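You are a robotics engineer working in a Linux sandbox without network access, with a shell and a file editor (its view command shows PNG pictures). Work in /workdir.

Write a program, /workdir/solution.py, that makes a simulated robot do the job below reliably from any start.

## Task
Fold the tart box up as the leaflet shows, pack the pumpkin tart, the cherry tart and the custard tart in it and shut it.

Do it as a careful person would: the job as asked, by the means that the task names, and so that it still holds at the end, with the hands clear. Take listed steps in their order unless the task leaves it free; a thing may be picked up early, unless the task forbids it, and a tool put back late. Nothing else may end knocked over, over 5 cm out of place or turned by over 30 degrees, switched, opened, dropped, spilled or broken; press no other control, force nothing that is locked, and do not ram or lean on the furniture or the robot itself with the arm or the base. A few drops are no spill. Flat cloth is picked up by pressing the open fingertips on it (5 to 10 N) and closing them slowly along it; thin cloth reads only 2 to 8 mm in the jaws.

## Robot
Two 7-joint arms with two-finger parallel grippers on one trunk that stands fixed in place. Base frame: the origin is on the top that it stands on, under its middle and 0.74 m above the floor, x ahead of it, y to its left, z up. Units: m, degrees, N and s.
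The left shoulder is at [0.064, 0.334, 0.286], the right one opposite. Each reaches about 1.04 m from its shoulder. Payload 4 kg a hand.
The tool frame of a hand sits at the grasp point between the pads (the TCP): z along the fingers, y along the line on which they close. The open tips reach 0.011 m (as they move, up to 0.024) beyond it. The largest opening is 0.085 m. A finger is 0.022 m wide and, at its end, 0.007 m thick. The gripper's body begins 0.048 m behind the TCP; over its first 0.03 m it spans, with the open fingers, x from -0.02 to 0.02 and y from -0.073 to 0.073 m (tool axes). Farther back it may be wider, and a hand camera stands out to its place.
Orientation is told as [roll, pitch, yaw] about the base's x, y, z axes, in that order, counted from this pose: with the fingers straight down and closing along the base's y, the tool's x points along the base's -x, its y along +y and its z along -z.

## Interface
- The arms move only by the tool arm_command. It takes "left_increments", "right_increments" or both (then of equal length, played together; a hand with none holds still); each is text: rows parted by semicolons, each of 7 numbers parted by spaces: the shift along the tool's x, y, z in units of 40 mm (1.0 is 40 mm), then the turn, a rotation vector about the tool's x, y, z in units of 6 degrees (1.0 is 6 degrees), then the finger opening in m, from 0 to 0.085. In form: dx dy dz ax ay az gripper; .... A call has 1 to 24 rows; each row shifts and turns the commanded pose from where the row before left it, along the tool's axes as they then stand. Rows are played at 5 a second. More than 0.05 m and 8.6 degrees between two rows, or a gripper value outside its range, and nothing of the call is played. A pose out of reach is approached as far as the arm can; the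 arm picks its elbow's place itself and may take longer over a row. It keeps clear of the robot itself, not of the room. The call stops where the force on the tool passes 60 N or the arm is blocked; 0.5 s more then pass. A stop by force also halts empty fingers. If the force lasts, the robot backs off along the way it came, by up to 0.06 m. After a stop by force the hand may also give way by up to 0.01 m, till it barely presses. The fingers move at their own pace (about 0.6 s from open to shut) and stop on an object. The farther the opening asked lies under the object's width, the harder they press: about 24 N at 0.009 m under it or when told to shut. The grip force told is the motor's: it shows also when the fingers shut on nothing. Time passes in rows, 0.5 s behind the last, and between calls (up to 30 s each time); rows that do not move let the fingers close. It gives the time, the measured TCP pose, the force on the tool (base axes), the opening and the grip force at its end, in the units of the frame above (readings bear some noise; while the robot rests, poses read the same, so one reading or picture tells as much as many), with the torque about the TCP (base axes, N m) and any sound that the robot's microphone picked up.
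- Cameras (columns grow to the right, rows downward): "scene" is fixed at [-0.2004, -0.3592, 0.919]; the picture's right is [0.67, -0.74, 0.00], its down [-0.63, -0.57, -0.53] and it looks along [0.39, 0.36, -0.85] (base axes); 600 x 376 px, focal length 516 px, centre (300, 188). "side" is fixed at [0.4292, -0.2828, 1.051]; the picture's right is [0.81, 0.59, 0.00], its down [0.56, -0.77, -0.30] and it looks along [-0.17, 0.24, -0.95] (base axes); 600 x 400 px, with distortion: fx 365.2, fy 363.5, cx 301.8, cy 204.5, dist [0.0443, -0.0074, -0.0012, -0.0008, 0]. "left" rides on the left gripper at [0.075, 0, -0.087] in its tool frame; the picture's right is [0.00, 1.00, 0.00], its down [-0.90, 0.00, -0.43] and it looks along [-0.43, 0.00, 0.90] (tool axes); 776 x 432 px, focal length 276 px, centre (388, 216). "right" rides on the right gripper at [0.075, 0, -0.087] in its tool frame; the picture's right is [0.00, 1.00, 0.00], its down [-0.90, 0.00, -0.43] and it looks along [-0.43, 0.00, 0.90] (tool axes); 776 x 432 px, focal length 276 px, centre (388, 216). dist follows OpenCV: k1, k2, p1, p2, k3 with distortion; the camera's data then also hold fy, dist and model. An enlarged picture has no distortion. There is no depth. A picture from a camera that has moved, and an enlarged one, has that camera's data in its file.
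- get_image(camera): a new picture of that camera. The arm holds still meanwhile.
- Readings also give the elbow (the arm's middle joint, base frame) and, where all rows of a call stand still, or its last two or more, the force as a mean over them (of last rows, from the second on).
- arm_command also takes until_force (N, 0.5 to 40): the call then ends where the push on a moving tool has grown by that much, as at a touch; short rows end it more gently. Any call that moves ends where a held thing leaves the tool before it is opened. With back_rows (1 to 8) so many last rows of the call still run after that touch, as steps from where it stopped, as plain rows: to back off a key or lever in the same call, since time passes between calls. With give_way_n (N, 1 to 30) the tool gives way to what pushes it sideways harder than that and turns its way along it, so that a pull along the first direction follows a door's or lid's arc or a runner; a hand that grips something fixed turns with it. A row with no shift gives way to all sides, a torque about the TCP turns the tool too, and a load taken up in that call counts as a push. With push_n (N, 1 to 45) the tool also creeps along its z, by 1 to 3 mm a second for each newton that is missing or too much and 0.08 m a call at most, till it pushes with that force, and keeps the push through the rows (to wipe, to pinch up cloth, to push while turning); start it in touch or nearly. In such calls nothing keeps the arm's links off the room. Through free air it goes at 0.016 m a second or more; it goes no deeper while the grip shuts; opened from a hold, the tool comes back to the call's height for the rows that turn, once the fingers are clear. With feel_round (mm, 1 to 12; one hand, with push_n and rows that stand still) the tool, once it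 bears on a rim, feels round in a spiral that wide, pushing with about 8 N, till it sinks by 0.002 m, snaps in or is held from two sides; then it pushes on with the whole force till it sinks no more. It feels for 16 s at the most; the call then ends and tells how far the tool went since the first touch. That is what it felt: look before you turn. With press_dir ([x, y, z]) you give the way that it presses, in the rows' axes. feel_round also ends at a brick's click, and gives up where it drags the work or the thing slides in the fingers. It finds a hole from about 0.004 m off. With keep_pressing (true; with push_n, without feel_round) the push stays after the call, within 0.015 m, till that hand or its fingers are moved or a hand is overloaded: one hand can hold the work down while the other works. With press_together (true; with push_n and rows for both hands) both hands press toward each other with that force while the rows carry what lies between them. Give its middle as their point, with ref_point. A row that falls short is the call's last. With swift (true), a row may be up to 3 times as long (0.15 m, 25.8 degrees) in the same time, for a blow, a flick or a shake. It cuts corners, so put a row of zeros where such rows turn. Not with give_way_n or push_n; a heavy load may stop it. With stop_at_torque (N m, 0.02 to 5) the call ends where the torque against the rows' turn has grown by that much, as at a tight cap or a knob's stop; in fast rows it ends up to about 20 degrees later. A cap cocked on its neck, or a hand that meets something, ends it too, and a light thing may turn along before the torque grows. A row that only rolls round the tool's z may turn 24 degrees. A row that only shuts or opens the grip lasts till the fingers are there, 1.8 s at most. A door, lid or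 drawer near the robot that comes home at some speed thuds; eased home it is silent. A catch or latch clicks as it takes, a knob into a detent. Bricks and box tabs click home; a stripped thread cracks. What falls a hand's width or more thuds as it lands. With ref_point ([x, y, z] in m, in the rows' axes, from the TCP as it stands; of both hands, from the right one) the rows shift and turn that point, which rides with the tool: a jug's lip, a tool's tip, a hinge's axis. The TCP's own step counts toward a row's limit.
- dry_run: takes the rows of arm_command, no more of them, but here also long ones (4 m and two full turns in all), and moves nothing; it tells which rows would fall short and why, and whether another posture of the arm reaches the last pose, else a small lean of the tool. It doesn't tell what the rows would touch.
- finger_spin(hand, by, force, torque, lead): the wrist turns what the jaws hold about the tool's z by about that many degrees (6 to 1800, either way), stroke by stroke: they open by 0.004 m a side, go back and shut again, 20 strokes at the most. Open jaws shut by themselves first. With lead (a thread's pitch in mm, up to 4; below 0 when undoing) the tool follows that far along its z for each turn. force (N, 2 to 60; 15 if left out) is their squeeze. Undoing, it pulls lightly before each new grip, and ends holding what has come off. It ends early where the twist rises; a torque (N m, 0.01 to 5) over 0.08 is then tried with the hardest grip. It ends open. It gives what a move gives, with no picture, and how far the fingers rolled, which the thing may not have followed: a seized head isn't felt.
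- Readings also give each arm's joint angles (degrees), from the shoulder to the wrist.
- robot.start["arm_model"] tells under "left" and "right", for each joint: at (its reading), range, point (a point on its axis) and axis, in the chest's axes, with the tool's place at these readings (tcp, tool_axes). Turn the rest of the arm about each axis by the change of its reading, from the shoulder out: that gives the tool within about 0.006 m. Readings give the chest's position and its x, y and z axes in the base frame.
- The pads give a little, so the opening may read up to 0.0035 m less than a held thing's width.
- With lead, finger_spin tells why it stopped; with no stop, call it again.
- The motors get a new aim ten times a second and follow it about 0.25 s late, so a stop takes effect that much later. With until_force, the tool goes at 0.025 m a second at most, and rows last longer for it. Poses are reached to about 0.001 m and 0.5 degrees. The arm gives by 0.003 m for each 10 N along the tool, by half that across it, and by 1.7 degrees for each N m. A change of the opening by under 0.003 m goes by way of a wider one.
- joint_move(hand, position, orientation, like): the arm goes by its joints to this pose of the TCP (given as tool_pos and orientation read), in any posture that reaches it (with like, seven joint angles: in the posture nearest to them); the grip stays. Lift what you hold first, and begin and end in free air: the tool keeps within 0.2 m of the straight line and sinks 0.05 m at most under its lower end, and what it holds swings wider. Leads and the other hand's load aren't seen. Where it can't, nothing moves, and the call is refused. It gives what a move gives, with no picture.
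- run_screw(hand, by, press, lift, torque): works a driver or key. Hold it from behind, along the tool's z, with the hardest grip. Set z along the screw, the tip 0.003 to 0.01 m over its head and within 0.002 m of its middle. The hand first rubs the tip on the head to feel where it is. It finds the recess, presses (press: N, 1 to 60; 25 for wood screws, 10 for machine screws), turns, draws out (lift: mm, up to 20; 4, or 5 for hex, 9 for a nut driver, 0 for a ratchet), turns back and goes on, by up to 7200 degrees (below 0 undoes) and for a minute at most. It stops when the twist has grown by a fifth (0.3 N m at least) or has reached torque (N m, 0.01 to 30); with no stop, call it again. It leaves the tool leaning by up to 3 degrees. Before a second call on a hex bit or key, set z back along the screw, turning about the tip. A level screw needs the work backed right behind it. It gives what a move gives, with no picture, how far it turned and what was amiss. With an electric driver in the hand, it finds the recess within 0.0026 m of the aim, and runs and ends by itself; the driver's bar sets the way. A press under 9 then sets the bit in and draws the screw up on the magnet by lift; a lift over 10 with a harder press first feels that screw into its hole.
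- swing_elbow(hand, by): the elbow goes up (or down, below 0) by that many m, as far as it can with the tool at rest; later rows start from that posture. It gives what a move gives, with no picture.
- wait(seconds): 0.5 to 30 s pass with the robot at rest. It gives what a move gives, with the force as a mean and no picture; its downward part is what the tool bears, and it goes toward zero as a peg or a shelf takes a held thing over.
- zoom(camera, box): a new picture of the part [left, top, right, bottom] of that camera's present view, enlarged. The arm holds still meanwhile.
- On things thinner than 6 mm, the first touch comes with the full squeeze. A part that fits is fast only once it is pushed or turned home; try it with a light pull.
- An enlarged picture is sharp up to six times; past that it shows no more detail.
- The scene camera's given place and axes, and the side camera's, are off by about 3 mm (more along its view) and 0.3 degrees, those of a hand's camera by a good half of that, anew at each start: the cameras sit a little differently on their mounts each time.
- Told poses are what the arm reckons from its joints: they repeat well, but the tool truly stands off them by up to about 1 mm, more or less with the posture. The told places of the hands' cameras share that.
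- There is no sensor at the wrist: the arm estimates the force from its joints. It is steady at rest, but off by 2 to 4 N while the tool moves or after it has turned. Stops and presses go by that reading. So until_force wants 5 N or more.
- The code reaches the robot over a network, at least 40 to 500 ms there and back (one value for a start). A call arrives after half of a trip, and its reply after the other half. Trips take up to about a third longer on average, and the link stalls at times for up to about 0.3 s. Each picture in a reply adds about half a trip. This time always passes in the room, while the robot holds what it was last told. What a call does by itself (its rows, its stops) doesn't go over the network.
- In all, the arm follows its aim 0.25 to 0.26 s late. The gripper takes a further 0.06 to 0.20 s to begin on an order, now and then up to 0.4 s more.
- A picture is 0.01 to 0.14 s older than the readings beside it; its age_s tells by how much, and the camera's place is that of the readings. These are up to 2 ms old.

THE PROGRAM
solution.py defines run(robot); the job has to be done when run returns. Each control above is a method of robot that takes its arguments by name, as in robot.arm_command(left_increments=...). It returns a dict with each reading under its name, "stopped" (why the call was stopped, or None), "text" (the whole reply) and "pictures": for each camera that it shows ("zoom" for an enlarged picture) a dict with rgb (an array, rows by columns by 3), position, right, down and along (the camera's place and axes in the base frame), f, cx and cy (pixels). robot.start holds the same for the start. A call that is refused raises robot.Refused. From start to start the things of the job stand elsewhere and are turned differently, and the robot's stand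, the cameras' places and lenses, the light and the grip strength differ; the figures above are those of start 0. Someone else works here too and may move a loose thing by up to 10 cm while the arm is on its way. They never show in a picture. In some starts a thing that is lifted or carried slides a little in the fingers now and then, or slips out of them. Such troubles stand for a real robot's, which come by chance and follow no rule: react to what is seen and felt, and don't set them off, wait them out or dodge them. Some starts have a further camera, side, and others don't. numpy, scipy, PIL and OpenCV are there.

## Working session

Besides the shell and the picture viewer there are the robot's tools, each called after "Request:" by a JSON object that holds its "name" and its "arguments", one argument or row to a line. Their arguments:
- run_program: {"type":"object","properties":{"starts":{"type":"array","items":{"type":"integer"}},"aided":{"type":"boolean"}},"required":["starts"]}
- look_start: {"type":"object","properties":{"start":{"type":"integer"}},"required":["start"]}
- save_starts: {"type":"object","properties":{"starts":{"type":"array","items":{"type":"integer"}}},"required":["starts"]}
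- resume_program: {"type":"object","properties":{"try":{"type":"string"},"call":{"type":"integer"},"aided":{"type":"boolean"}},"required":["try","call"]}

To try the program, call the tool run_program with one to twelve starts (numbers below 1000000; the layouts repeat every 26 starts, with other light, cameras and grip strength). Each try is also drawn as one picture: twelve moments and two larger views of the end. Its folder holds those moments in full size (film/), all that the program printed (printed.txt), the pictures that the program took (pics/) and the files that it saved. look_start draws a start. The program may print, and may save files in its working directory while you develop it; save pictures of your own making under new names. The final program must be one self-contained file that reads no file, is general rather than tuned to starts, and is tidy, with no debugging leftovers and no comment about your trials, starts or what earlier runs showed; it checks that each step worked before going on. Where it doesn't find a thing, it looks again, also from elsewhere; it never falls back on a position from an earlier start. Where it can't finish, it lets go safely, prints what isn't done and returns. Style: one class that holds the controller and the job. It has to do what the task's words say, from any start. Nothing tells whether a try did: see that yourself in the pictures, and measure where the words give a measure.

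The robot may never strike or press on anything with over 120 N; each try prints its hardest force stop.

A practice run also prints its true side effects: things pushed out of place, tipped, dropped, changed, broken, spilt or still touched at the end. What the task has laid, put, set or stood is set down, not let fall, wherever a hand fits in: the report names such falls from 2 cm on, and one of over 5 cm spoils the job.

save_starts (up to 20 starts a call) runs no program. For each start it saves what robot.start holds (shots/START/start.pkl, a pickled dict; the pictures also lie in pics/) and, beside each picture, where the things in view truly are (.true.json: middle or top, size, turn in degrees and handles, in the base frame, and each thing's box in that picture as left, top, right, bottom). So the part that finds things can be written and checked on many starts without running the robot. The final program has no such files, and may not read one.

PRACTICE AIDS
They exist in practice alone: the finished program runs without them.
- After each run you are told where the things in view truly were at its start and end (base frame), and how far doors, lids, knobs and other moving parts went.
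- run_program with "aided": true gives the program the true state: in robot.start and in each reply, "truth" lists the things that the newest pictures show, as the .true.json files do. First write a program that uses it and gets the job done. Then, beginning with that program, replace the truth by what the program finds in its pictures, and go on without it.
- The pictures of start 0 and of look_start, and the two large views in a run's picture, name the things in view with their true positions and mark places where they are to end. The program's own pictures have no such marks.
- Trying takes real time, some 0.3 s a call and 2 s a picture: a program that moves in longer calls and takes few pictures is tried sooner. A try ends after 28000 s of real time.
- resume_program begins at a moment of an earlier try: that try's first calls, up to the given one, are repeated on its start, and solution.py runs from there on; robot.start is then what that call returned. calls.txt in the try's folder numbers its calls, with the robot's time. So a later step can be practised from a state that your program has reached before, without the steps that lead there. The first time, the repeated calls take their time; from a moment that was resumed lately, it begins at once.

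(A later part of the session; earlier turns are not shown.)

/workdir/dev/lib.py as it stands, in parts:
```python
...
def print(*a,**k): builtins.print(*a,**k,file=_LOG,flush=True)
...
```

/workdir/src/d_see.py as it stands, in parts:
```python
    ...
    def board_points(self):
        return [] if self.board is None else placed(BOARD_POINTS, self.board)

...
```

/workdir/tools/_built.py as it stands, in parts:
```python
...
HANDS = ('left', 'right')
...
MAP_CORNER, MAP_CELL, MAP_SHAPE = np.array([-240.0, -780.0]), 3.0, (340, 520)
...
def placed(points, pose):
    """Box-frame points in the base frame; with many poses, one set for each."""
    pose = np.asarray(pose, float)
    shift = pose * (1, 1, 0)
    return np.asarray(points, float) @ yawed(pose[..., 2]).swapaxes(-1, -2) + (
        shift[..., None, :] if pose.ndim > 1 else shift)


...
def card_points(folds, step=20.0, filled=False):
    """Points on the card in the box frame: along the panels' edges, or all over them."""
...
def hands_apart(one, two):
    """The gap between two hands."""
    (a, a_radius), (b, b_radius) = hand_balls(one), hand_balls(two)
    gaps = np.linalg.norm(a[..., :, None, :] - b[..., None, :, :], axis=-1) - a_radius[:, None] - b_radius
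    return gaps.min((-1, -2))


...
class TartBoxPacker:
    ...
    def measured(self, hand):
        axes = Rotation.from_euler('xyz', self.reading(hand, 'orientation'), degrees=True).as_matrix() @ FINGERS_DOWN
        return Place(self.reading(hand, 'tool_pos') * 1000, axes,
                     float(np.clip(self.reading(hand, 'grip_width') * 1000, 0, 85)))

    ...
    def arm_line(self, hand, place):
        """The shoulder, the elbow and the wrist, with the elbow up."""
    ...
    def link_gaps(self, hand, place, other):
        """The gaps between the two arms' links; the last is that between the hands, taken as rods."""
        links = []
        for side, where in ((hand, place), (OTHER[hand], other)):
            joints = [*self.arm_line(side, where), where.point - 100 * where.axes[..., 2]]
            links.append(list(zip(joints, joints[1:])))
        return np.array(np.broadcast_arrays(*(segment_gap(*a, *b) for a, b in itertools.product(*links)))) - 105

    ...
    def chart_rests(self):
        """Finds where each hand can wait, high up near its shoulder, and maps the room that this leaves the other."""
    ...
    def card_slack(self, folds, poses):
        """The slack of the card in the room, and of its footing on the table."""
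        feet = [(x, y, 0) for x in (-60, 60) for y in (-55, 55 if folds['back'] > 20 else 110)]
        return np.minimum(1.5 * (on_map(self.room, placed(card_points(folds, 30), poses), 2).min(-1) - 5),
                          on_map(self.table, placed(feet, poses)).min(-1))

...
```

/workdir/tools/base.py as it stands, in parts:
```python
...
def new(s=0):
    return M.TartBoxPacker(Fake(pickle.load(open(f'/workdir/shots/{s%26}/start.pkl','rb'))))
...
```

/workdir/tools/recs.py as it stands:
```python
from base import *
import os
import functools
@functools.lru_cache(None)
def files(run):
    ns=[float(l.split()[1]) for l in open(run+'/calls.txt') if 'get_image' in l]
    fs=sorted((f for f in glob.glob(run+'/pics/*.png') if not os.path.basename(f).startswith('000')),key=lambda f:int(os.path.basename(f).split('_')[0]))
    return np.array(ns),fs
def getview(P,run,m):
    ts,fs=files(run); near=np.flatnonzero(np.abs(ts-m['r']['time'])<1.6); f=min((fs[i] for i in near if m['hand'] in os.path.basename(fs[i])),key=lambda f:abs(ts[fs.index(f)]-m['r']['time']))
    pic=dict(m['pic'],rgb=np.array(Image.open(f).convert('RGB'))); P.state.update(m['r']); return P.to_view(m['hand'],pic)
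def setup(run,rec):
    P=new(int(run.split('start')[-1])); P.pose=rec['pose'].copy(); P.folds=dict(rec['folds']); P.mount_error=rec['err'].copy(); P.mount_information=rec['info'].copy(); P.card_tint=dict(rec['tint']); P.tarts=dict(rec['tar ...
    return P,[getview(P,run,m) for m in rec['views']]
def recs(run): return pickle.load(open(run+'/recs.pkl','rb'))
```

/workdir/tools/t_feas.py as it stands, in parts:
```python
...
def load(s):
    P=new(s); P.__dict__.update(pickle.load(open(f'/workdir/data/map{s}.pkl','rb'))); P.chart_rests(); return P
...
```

```bash
cd /workdir; cat > tools/wings.py <<'E'
import glob,re,sys,numpy as np
rows=[]
for run in sorted(sum((glob.glob('/workdir/runs/'+a+'*') for a in sys.argv[2:]),[])):
    T=open(run+'/trace.txt').read().split('## STEP ')
    for t in T[1:]:
        name=t.split('\n')[0]
        if not name.endswith(sys.argv[1]): continue
        way=re.search(r'way (\w+) (\d+) (\d+)',t); res=re.findall(r'\| true \S+=(-?\d+)',t)
        if not way or not res: continue
        L=[l for l in t.split('\n') if 'raise_edge' in l or 'feel_table' in l]
        V=[[float(q) for g in re.findall(r'\[([^\]]*)\]',l)[:2] for q in g.split()] for l in L]
        if len(V)<4: continue
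        p=V[-3]; k=0 if sys.argv[1]!='flap' else 1
        H=[l for l in t.split('\n') if re.match(r'\d+ t\d+ hold_down',l)][-1]; hf=[float(q) for q in re.findall(r'\[([^\]]*)\]',H)[1].split()]
        rows.append((int(res[-1])>30,int(way.group(2)),f"{run[-2:]}{way.group(1)[0]} w{way.group(2)} n{len(V)-4} z{V[1][2]:.1f} x{abs(p[k]):.1f} F{abs(p[3+k]):.0f},{p[5]:.0f} a{abs(V[-2][k]):.0f}/{abs(V[-2][3+k]):.0f} ={res[-1]}"))
print('fail:',' | '.join(r[2] for r in rows if not r[0]))
for w in range(6): print(w,sum(r[0] for r in rows if r[1]==w),'/',sum(1 for r in rows if r[1]==w),' | '.join([r[2] for r in rows if r[0] and r[1]==w][:4]))
E
python tools/wings.py wing 055 064 067; python tools/wings.py "side wall" 055 064 067 | cut -c1-100;  python tools/wings.py flap 055 064 067 | cut -c1-200
```

```text
fail: 28r w1 n1 z-0.9 x123.3 F15,4 a117/1 =0 | 30l w1 n1 z-0.9 x122.9 F15,3 a117/1 =5 | 50r w1 n1 z-1.2 x123.4 F16,1 a117/1 =0 | 87r w1 n1 z-0.7 x123.7 F12,2 a116/0 =8 | 88r w1 n1 z-1.4 x123.1 F15,4 a116/1 =0 | 88r w1 n1 z-1.6 x123.2 F13,3 a116/1 =0 | 88r w4 n1 z-1.5 x123.8 F15,3 a117/1 =1 | 88r w4 n1 z-1.3 x124.1 F12,1 a117/1 =1
0 13 / 13 28l w0 n1 z-0.8 x123.3 F15,0 a117/0 =46 | 58l w0 n1 z-0.8 x124.2 F15,-2 a117/1 =49 | 74r w0 n1 z-0.8 x123.3 F14,-0 a117/1 =42 | 74l w0 n1 z-1.0 x124.1 F16,-2 a117/1 =48
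1 20 / 26 28r w1 n1 z-1.0 x123.8 F18,5 a116/0 =43 | 30l w1 n1 z-1.0 x122.7 F15,1 a116/3 =47 | 31l w1 n1 z-0.7 x123.0 F16,0 a116/0 =49 | 31r w1 n1 z-1.2 x123.3 F16,5 a118/0 =46
2 9 / 9 30r w2 n1 z-0.1 x123.4 F12,-1 a117/1 =46 | 33r w2 n1 z-1.1 x123.5 F15,-2 a117/0 =47 | 33l w2 n2 z-1.0 x123.1 F15,-0 a117/0 =46 | 53r w2 n1 z-0.7 x123.2 F17,-1 a116/1 =47
3 0 / 0 
4 0 / 2 
5 0 / 0 
fail: 48r w4 n1 z-1.0 x136.0 F16,6 a128/0 =17
0 19 / 19 30r w0 n2 z-0.5 x136.0 F17,0 a127/0 =81 | 33l w0 n2 z-0.9 x136.0 F12,-1 a129/1 =80 | 43r w
1 10 / 10 31r w1 n1 z-1.0 x136.3 F17,6 a129/0 =80 | 34r w1 n1 z-0.9 x136.3 F24,-2 a127/0 =82 | 58l w
2 16 / 16 28l w2 n3 z-0.9 x136.2 F17,-0 a130/0 =81 | 28l w2 n1 z-0.7 x135.6 F20,2 a127/2 =82 | 29r w
3 0 / 0 
4 3 / 4 43r w4 n1 z-1.0 x135.7 F18,4 a128/2 =82 | 53r w4 n1 z-0.5 x136.3 F18,3 a128/0 =81 | 74r w4 n
5 3 / 3 33r w5 n1 z-0.9 x135.6 F19,4 a128/1 =82 | 59r w5 n1 z-0.6 x135.8 F17,7 a128/1 =82 | 78r w5 n
fail: 
0 9 / 9 31r w0 n1 z-1.1 x304.1 F18,-0 a297/0 =102 | 33l w0 n1 z-6.0 x304.4 F16,-3 a297/0 =103 | 53r w0 n1 z-0.7 x304.2 F26,4 a298/3 =103 | 60l w0 n1 z-0.5 x304.1 F17,1 a297/2 =102
1 3 / 3 48l w1 n1 z-1.1 x304.1 F18,-0 a296/0 =102 | 91l w1 n1 z-0.6 x303.1 F16,-2 a298/0 =103 | 92l w1 n2 z-0.8 x303.8 F15,0 a298/3 =103
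2 9 / 9 28l w2 n1 z-0.9 x304.1 F26,4 a298/1 =102 | 30l w2 n1 z-1.0 x304.3 F28,1 a297/1 =103 | 58l w2 n1 z-0.7 x304.6 F24,4 a298/1 =103 | 59r w2 n1 z-0.8 x303.8 F16,5 a297/1 =102
3 0 / 0 
4 0 / 0 
5 0 / 0 
```

```bash
cd /workdir/tools; python - <<'E'
from recs import *
run='/workdir/runs/067_start87'; R=recs(run); P,V=setup(run,R[-1]); P.__dict__.update({k:v for k,v in pickle.load(open(run+'/map.pkl','rb')).items() if k in('free','room','table','board')}); P.chart_rests()
a,b=P.measured('left'),P.measured('right'); print(P.link_gaps('left',a,b).reshape(3,3),hands_apart(a,b)); print(P.arm_line('left',a),P.arm_line('right',b))
run='/workdir/runs/067_start93'; P=new(93); P.__dict__.update(pickle.load(open(run+'/map.pkl','rb'))); P.chart_rests(); print(P.lean_room,{h:len(P.rests[h]) for h in HANDS},P.card_slack(P.folds,P.pose))
ims=[]
for pose in (P.pose,):
    im=np.zeros(MAP_SHAPE+(3,),np.uint8)+60; im[P.free]=(170,200,255); im[P.table>-25]=(230,200,150)
    px=lambda p:tuple(np.round((p[:2]-MAP_CORNER)/3).astype(int)[::-1].tolist())
    for h in HANDS: cv2.circle(im,px(P.shoulder[h]),15,(0,0,0),1)
    for p in placed(card_points(P.folds,6),pose): cv2.circle(im,px(p),1,(0,0,0),-1)
    for p in P.board_points(): cv2.circle(im,px(p),1,(200,0,0),-1)
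    ims.append(np.ascontiguousarray(im[::-1,::-1]))
f=np.array(Image.open(run+'/film/00_0s.png').convert('RGB').resize((544,340)))
Image.fromarray(np.hstack(ims+[f])).save('/tmp/m.png')
E
```

```text
[[316.77  38.63  16.44]
 [296.51  38.63  17.46]
 [336.91 260.45 210.74]] 205.41198905685116
(array([ 60. , 330. , 285.9]), array([263.89, 137.14, 599.71]), array([491.35, -78.02, 623.5 ])) (array([  60. , -330. ,  285.9]), array([  83.12, -231.9 ,  694.66]), array([154.86,  72.56, 667.32]))
{'left': np.int64(37), 'right': np.int64(115)} {'left': 2, 'right': 12} 6.0
```

View /tmp/m.png

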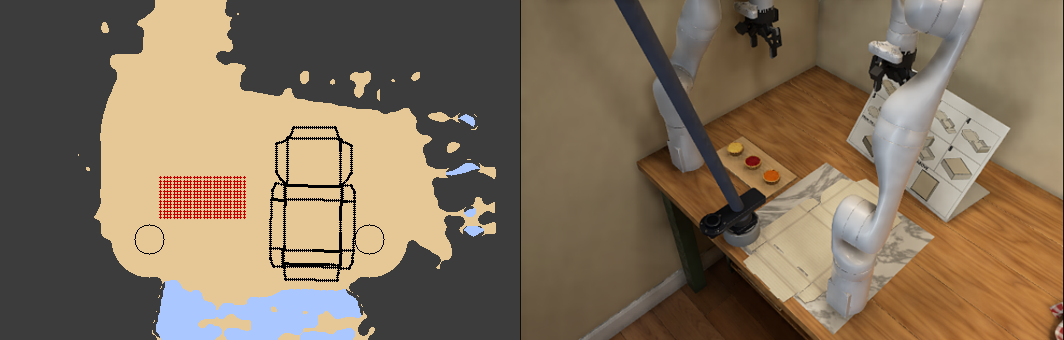

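```bash
cd /workdir; wc -l src/*.py; ls tools dev; cat src/c_plan.py
```

```text
  340 src/a_head.py
  168 src/b_ctl.py
  281 src/c_plan.py
  323 src/d_see.py
  165 src/e_look.py
  461 src/f_job.py
    2 src/z_run.py
 1740 total
dev:
devsub.py
e1.py
e10.py
e11.py
e12.py
e13.py
e14.py
e15.py
e16.py
e17.py
e18.py
e19.py
e2.py
e20.py
e21.py
e3.py
e4.py
e5.py
e6.py
e7.py
e8.py
e9.py
f1.py
front_a.py
front_b.py
g1.py
g2.py
g3.py
lib.py
mk.sh
ops.py
res.py
s1.py

tools:
_built.py
base.py
brief.py
brief2.py
brief3.py
build.sh
draw.py
ed.py
geom.py
grip.py
last.sh
layouts.py
lg.sh
mos.py
recs.py
rect.py
res.sh
summ.py
surv.py
sweep.py
t_cls.py
t_dbg.py
t_elb.py
t_feas.py
t_feas2.py
t_flat.py
t_flow.py
t_front.py
t_map.py
t_mean.py
t_ov.py
t_plan.py
t_see.py
t_sup.py
t_tart.py
t_tart2.py
t_why.py
tr.sh
wings.py
    # ================================================================ room to move
    # Each slack is in mm, or scaled to count alike.

    def arm_line(self, hand, place):
        """The shoulder, the elbow and the wrist, with the elbow up."""
        shoulder, wrist = self.shoulder[hand], place.point - WRIST * place.axes[..., 2]
        length = np.linalg.norm(wrist - shoulder, axis=-1, keepdims=True)
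        along = np.minimum((UPPER_ARM ** 2 + length ** 2 - FOREARM ** 2) / (2 * length), UPPER_ARM)
        out = (wrist - shoulder) / length
        return shoulder, shoulder + out * along + unit(UP - out * out[..., 2:]) * np.sqrt(
            UPPER_ARM ** 2 - along ** 2), wrist

    def joint_slack(self, hand, place):
        """The slack of the arm's joints, and the twist of its last one."""
        shoulder, elbow, wrist = self.arm_line(hand, place)
        down, forearm, side = place.axes[..., 2], unit(wrist - elbow), unit(np.cross(UP, wrist - shoulder))
        length = np.linalg.norm(wrist - shoulder, axis=-1)
        bend = np.degrees(np.arctan2(dot(np.cross(forearm, down), side), dot(forearm, down)))
        swerve = np.degrees(np.abs(np.arcsin(dot(down, side))))
        twist = np.degrees(np.arctan2(dot(forearm, place.axes[..., 1]), dot(forearm, place.axes[..., 0])))
        # The arm has to pass in front of the mast once it reaches in as far as that.
        inward = -np.sign(shoulder[1])
        mast = np.maximum(inward * dot(MAST_AT_ELBOW - shoulder, side) - 60, -inward * wrist[..., 1] - 90)
        lean = self.lean_room[hand] + dot(elbow - shoulder, np.cross(side, UP))
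        return np.min([length - 254, 718 - length, 3 * (bend - 4), 2 * (110 - bend), 3 * (2.5 * bend - swerve),
                       1.5 * (168 - np.abs(twist)), mast, lean], 0), twist

    def room_slack(self, place):
        middles, radii = hand_balls(place)
        return (on_map(self.room, middles, 2) - radii).min(-1) - 2

    def hand_slack(self, hand, place):
        return np.minimum(self.joint_slack(hand, place)[0], self.room_slack(place))

    def link_gaps(self, hand, place, other):
        """The gaps between the two arms' links; the last is that between the hands, taken as rods."""
        links = []
        for side, where in ((hand, place), (OTHER[hand], other)):
            joints = [*self.arm_line(side, where), where.point - 100 * where.axes[..., 2]]
            links.append(list(zip(joints, joints[1:])))
        return np.array(np.broadcast_arrays(*(segment_gap(*a, *b) for a, b in itertools.product(*links)))) - 105

    def arms_apart(self, hand, place, other):
        return self.link_gaps(hand, place, other)[:-1].min(0)

    def robot_apart(self, hand, place, other):
        return np.minimum(self.arms_apart(hand, place, other), hands_apart(place, other))

    def chart_rests(self):
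        """Finds where each hand can wait, high up near its shoulder, and maps the room that this leaves the other."""
        for hand, side in zip(HANDS, (1, -1)):
            # No camera sees behind the shoulder, so the elbow may lean back only as far as there is room beside it.
            beside = self.shoulder[hand] + np.array([(50, side * out, 0) for out in range(300)])
            self.lean_room[hand] = max(np.cumprod(on_map(self.free, beside)).sum() - 100, 35)
            places = [tips_at(*(self.shoulder[hand] + radius * heading(side * angle))[:2], height, side * (angle + 115))
                      for height in (240, 320) for radius, angle in (
                          (290, -20), (290, 10), (250, -40), (250, 5), (220, -45), (220, 35), (185, -20), (185, 10),
                          (185, 70))]
            self.rests[hand] = [place for place in places if self.hand_slack(hand, place) > 5]
            work = Place(MAP_POINTS[::4, ::4] + 90 * UP, FINGERS_DOWN, 0)
            gaps = np.array([self.link_gaps(OTHER[hand], work, rest).min(0) for rest in self.rests[hand]])
            self.elbow_room[OTHER[hand]] = np.minimum.accumulate(gaps[..., ::side], 2)[..., ::side].max(0)

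    def alone_slack(self, hand, place):
        """The slack that a working hand has from the other one at rest."""
        return on_map(self.elbow_room[hand], place.point - 0.7 * WRIST * place.axes[..., 2], 4)

    def off_card(self, place, card):
        """The slack between a hand and the standing parts of the box."""
        middles, radii = hand_balls(place)
        return (card.query(in_box(middles, self.pose))[0] - radii).min(-1) - 8

    def card_slack(self, folds, poses):
        """The slack of the card in the room, and of its footing on the table."""
        feet = [(x, y, 0) for x in (-60, 60) for y in (-55, 55 if folds['back'] > 20 else 110)]
        return np.minimum(1.5 * (on_map(self.room, placed(card_points(folds, 30), poses), 2).min(-1) - 5),
                          on_map(self.table, placed(feet, poses)).min(-1))

    # ================================================================ travelling

    def crossing(self, hand, start, goal, height, bulge):
        """A path up to a height, across it in a bow, and down."""
        ends = np.array([(*place.point[:2], max(place.point[2], height)) for place in (start, goal)])
        both = stacked([start, goal])
        arm, twist = bearing(self.arm_line(hand, both)[2] - self.shoulder[hand]), self.joint_slack(hand, both)[1]
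        twist += wrap(bearing(both.axes[..., 0]) - arm - twist)
        spin = wrap(arm[1] - arm[0]) + twist[1] - twist[0]
        tilt = Rotation.from_matrix(start.axes.T @ yawed(-spin) @ goal.axes).as_rotvec()
        count = max(np.hypot(np.linalg.norm(ends[1] - ends[0]), 3 * bulge) / 34,
                    np.hypot(spin, np.degrees(np.linalg.norm(tilt))) / 8.3)
        share = np.linspace(0, 1, int(count) + 2)
        across = ends[0] + np.outer(share, ends[1] - ends[0]) + np.outer(
            bulge * np.sin(np.pi * share), heading(bearing(ends[1] - ends[0]) + 90))
        up, down = (np.linspace(place.point, end, int(np.ceil((end - place.point)[2] / 34)), endpoint=False)
                    for place, end in zip((start, goal), ends))
        share = np.r_[np.zeros(len(up)), share, np.ones(len(down))]
        axes = yawed(share * spin) @ start.axes @ Rotation.from_rotvec(np.outer(share, tilt)).as_matrix()
        return Place(np.vstack([up, across, down[::-1]]), axes, max(start.grip, goal.grip))

    def leg(self, hand, start, goal, other=None):
        """The best path of one hand past the room, the card and the other hand, and its cost."""
        best, card = (np.inf, None), card_above(self.folds, 50)
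        for height, bulge in itertools.product((0, 130, 170, 210, 260, 370), (0, 50, -50, 120, -120)):
            path = self.crossing(hand, start, goal, height, bulge)
            rows = np.arange(len(path.point))
            if len(rows) + 0.5 >= best[0]:
                continue
            slack = np.minimum(self.hand_slack(hand, path), self.off_card(path, card))
            if other is not None:
                slack = np.minimum(slack, self.robot_apart(hand, path, other))
            # A tight start or goal excuses the rows next to it.
            excuse = np.maximum(8 - slack[0] - 1.5 * rows, min(8 - slack[-1], 16) - 1.5 * rows[::-1])
            least = (slack + excuse.clip(0)).min()
            cost = len(rows) + 50 * np.exp(-least / 5) if least > LEAST_SLACK else np.inf
            if cost < best[0]:
                best = (cost, [Place(point, axes, goal.grip) for point, axes in zip(path.point, path.axes)])
        return best

    def travel(self, goals):
        """Brings both hands to base-frame places: together if they can, else in turn, if need be by way of a rest."""
        paths = {hand: self.leg(hand, self.aim[hand], goals[hand])[1] for hand in HANDS}
        if all(paths.values()):
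            rows = max(map(len, paths.values()))
            paths = {hand: path + path[-1:] * (rows - len(path)) for hand, path in paths.items()}
            gaps = self.robot_apart('left', stacked(paths['left']), stacked(paths['right']))
            if gaps.min() > min(15, gaps[0] - 1, gaps[-1] - 1):
                self.move(paths, 45)
                return self.resync(*HANDS)
        orders = [[(hand, goals[hand]), (OTHER[hand], goals[OTHER[hand]])] for hand in HANDS]
        orders += [[(order[1][0], rest)] + order for order in orders for rest in self.rests[order[1][0]]]
        best = (np.inf, [])
        for order in orders:
            places, total, legs = dict(self.aim), 0, []
            for hand, goal in order:
                if total < best[0]:
                    cost, path = self.leg(hand, places[hand], goal, places[OTHER[hand]])
                    places[hand], total, legs = goal, total + cost, legs + [{hand: path}]
            best = min(best, (total, legs), key=lambda option: option[0])
        if not best[1]:
            raise Trouble('the hands found no clear path')
        for leg in best[1]:
            self.move(leg, 45)
        return self.resync(*HANDS)

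    def travel_alone(self, hand, places):
        """Brings one hand to the first of its base-frame places, and the other out of the way of them all."""
        idle = OTHER[hand]
        rests = [self.aim[idle]] * int(fingertips(self.aim[idle])[2] > 230) + self.rests[idle]
        gaps = [min(self.robot_apart(hand, stacked(places), rest).min(), 40) for rest in rests]
        if max(gaps) < 3 * LEAST_SLACK:
            raise Trouble('the idle hand found no place out of the way')
        self.travel({hand: places[0], idle: rests[np.argmax(gaps)]})

    # ================================================================ where the box has to lie

    def keys_slack(self, hand, keys, poses, most, least=LEAST_SLACK, alone=False):
        """For each box pose, the slack of a hand at its key places, which it must reach without unwinding.

        The slack is at most `most`, and is not worked out further once it is down to `least`.
        """
        slack, twist = np.minimum(np.full(len(poses), AMPLE_SLACK), most), np.full(len(poses), np.nan)
        for key in keys:
            live = np.flatnonzero(slack > least)
            place = in_base(key, poses[live])
            joints, turned = self.joint_slack(hand, place)
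            slack[live] = np.minimum(slack[live], np.where(np.abs(turned - twist[live]) > 180, -np.inf, joints))
            twist[live] = turned
            if fingertips(key)[2] < 8:
                slack[live] = np.minimum(slack[live], on_map(self.table, place.point))
            if alone:
                slack[live] = np.minimum(slack[live], self.alone_slack(hand, place))
        for key in keys:
            live = np.flatnonzero(slack > least)
            slack[live] = np.minimum(slack[live], self.room_slack(in_base(key, poses[live])))
        return slack

    def best_ways(self, step, folds, poses):
        """For each box pose, the best slack for a step and what gives it: the numbers of hand, way and help."""
        best, choice = np.full(len(poses), LEAST_SLACK), np.zeros((len(poses), 3), int)
        card = np.minimum(self.card_slack(folds, poses), self.card_slack({**folds, **step.folds}, poses))
        if step.tart and not self.boxed(step.tart):
            gaps = (placed(card_points(folds, 30), poses) - self.tarts[step.tart])[..., :2]
            card = np.minimum(card, np.linalg.norm(gaps, axis=-1).min(-1) - 75)
        walls = card_above(folds, 12)
        for w, way in enumerate(step.ways):
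            caps = [self.help_slack(way.keys, keys, walls if step.force else None) for keys in way.helps]
            for h, hand in enumerate(HANDS):
                most = min(way.hands[hand], AMPLE_SLACK - 13 * (self.tried.count((step.name, h, w)) // 2 * 2))
                own = self.keys_slack(hand, way.keys, poses, np.minimum(card, most), best, not way.helps)
                for k, keys in enumerate(way.helps or [None]):
                    live = np.flatnonzero(np.minimum(own, caps[k] if keys else np.inf) > best)
                    slack = own[live]
                    if keys and live.size:
                        slack = self.keys_slack(OTHER[hand], keys, poses[live], np.minimum(slack, caps[k]), best[live])
                        live, slack = live[slack > best[live]], slack[slack > best[live]]
                        for pair in itertools.zip_longest(way.keys, keys, fillvalue=keys[-1]) if live.size else ():
                            slack = np.minimum(slack, self.arms_apart(hand, *(in_base(key, poses[live]) for key in pair)))
                    choice[live[slack > best[live]]] = h, w, k
                    best[live] = np.maximum(best[live], slack)
        return best, choice

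    @staticmethod
    def help_slack(work, keys, walls):
        """The slack of the helping hand from the working one; if it holds the card down, from the walls too."""
        slack = 2 * min(hands_apart(stacked(work), key).min() for key in keys) + 6
        if walls is None:
            return slack
        middles, radii = hand_balls(stacked(keys))
        lean = np.linalg.norm(keys[-1].axes[:2, 2])
        return min(slack, 3 * (walls.query(middles)[0] - radii).min() + 12, AMPLE_SLACK - 25 * lean)

    @staticmethod
    def holds_to_move(folds):
        """Box-frame places by which the box can be moved: pressed on while it is flat, else pinched by a wall."""
        if folds['lid'] > 55:
            return []
        pinches = [tips_at(84 * s, -25, 12, facing, grip=30)
                   for s in (1, -1) if folds['side', s] > 60 for facing in (90, -90)]
        if folds['inner'] > 60:
            pinches += [tips_at(45 * s, -73, 12, facing, grip=30) for s in (1, -1) for facing in (0, 180)]
        return pinches or [tips_at(x, y, CARD, facing) for facing in (45, 135, 225, 315)
                           for x, y in ((0, 0), (55, 0), (-55, 0), (0, -50), (0, 50), (0, 160), (0, 230))]

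    def plan_moves(self, steps):
        """Chooses for each step a pose for the box, so that it has room and is moved little.

        Gives the plan's cost and, for each step, the pose before it and the moves that lead on from there: the hand,
        its hold and the box's poses on the way.
        """
        xs, ys = (np.arange(low + (at - low) % 18, high, 18) for at, low, high in zip(self.pose, (0, -420), (540, 420)))
        yaws = self.pose[2] + np.arange(36) * 10.0
        poses = np.stack(np.meshgrid(xs, ys, yaws, indexing='ij'), -1)
        stages = list(itertools.accumulate([self.folds] + [step.folds for step in steps], lambda a, b: {**a, **b}))
        tightest = min(0, self.card_slack(self.folds, self.pose) - 1)
        usable = np.max([self.card_slack(folds, poses.reshape(-1, 3)) for folds in (stages[0], stages[-1])], 0)
        usable = usable.reshape(poses.shape[:3]) > tightest
        poses, count = poses[usable], usable.sum()
        number = np.pad(np.where(usable, np.cumsum(usable).reshape(usable.shape) - 1, -1), ((1,), (1,), (0,)),
                        constant_values=-1)
        pairs = []
        for offset in list(itertools.product((-1, 0, 1), repeat=3))[:13]:
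            twin = np.roll(number, offset, (0, 1, 2))
            pairs.append(np.column_stack([number.ravel(), twin.ravel()])[((number >= 0) & (twin >= 0)).ravel()])
        one, two = np.vstack(pairs).T
        stride = np.linalg.norm(wrap(poses[one] - poses[two]) * (1, 1, 1.5), axis=1) / 400
        value, plans, known = np.zeros(count), [], {}
        for step, folds in reversed(list(zip(steps, stages))):
            slack = self.best_ways(step, folds, poses)[0]
            value += np.where(slack > LEAST_SLACK, 8 * np.exp(-slack / 7), 1000 if step is not steps[0] else 1e6)
            # Layer 0 of the graph is the box at rest, each other layer the box in one hold; the last node is the goal.
            holds = list(itertools.product(HANDS, self.holds_to_move(folds)))
            card, nodes = self.card_slack(folds, poses), np.arange(count)
            edges = [(np.full(count, (len(holds) + 1) * count), nodes, value + 1)]
            for layer, (hand, hold) in enumerate(holds, 1):
                key = hand, hold.point.tobytes(), hold.axes.tobytes()
                if key not in known:
                    known[key] = self.keys_slack(hand, [hold], poses, AMPLE_SLACK, alone=True)
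                fits = (known[key] > 3) & (card > (tightest if step is steps[0] else 0))
                toll = 1 + 6 * np.exp(-np.minimum(known[key], card).clip(-20) / 7)
                go = fits[one] & fits[two] & ((poses[one, 2] == poses[two, 2]) | (hold.grip > 0))
                for a, b, cost in ((nodes[fits], nodes[fits] + layer * count, 0.7 + 0.3 * toll[fits]),
                                   (one[go] + layer * count, two[go] + layer * count,
                                    stride[go] * (toll[one[go]] + toll[two[go]]) / 2)):
                    edges += [(a, b, cost), (b, a, cost)]
            a, b, cost = map(np.concatenate, zip(*edges))
            goal = (len(holds) + 1) * count
            value, onward = csgraph.dijkstra(sparse.csr_matrix((cost, (a, b)), (goal + 1,) * 2), indices=goal,
                                             return_predecessors=True)
            value = value[:count] - 1
            plans.insert(0, (holds, onward, goal))
        node, plan = np.argmin(np.linalg.norm(poses - self.pose, axis=1)), {}
        total = value[node]
        for step, (holds, onward, goal) in zip(steps, plans):
            route = [node]
            while onward[route[-1]] != goal:
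                route.append(onward[route[-1]])
            plan[step.name] = poses[node], [(*holds[layer - 1], poses[np.array(list(part)) % count])
                                            for layer, part in itertools.groupby(route, lambda n: n // count) if layer]
            node = route[-1]
        return total, plan
```

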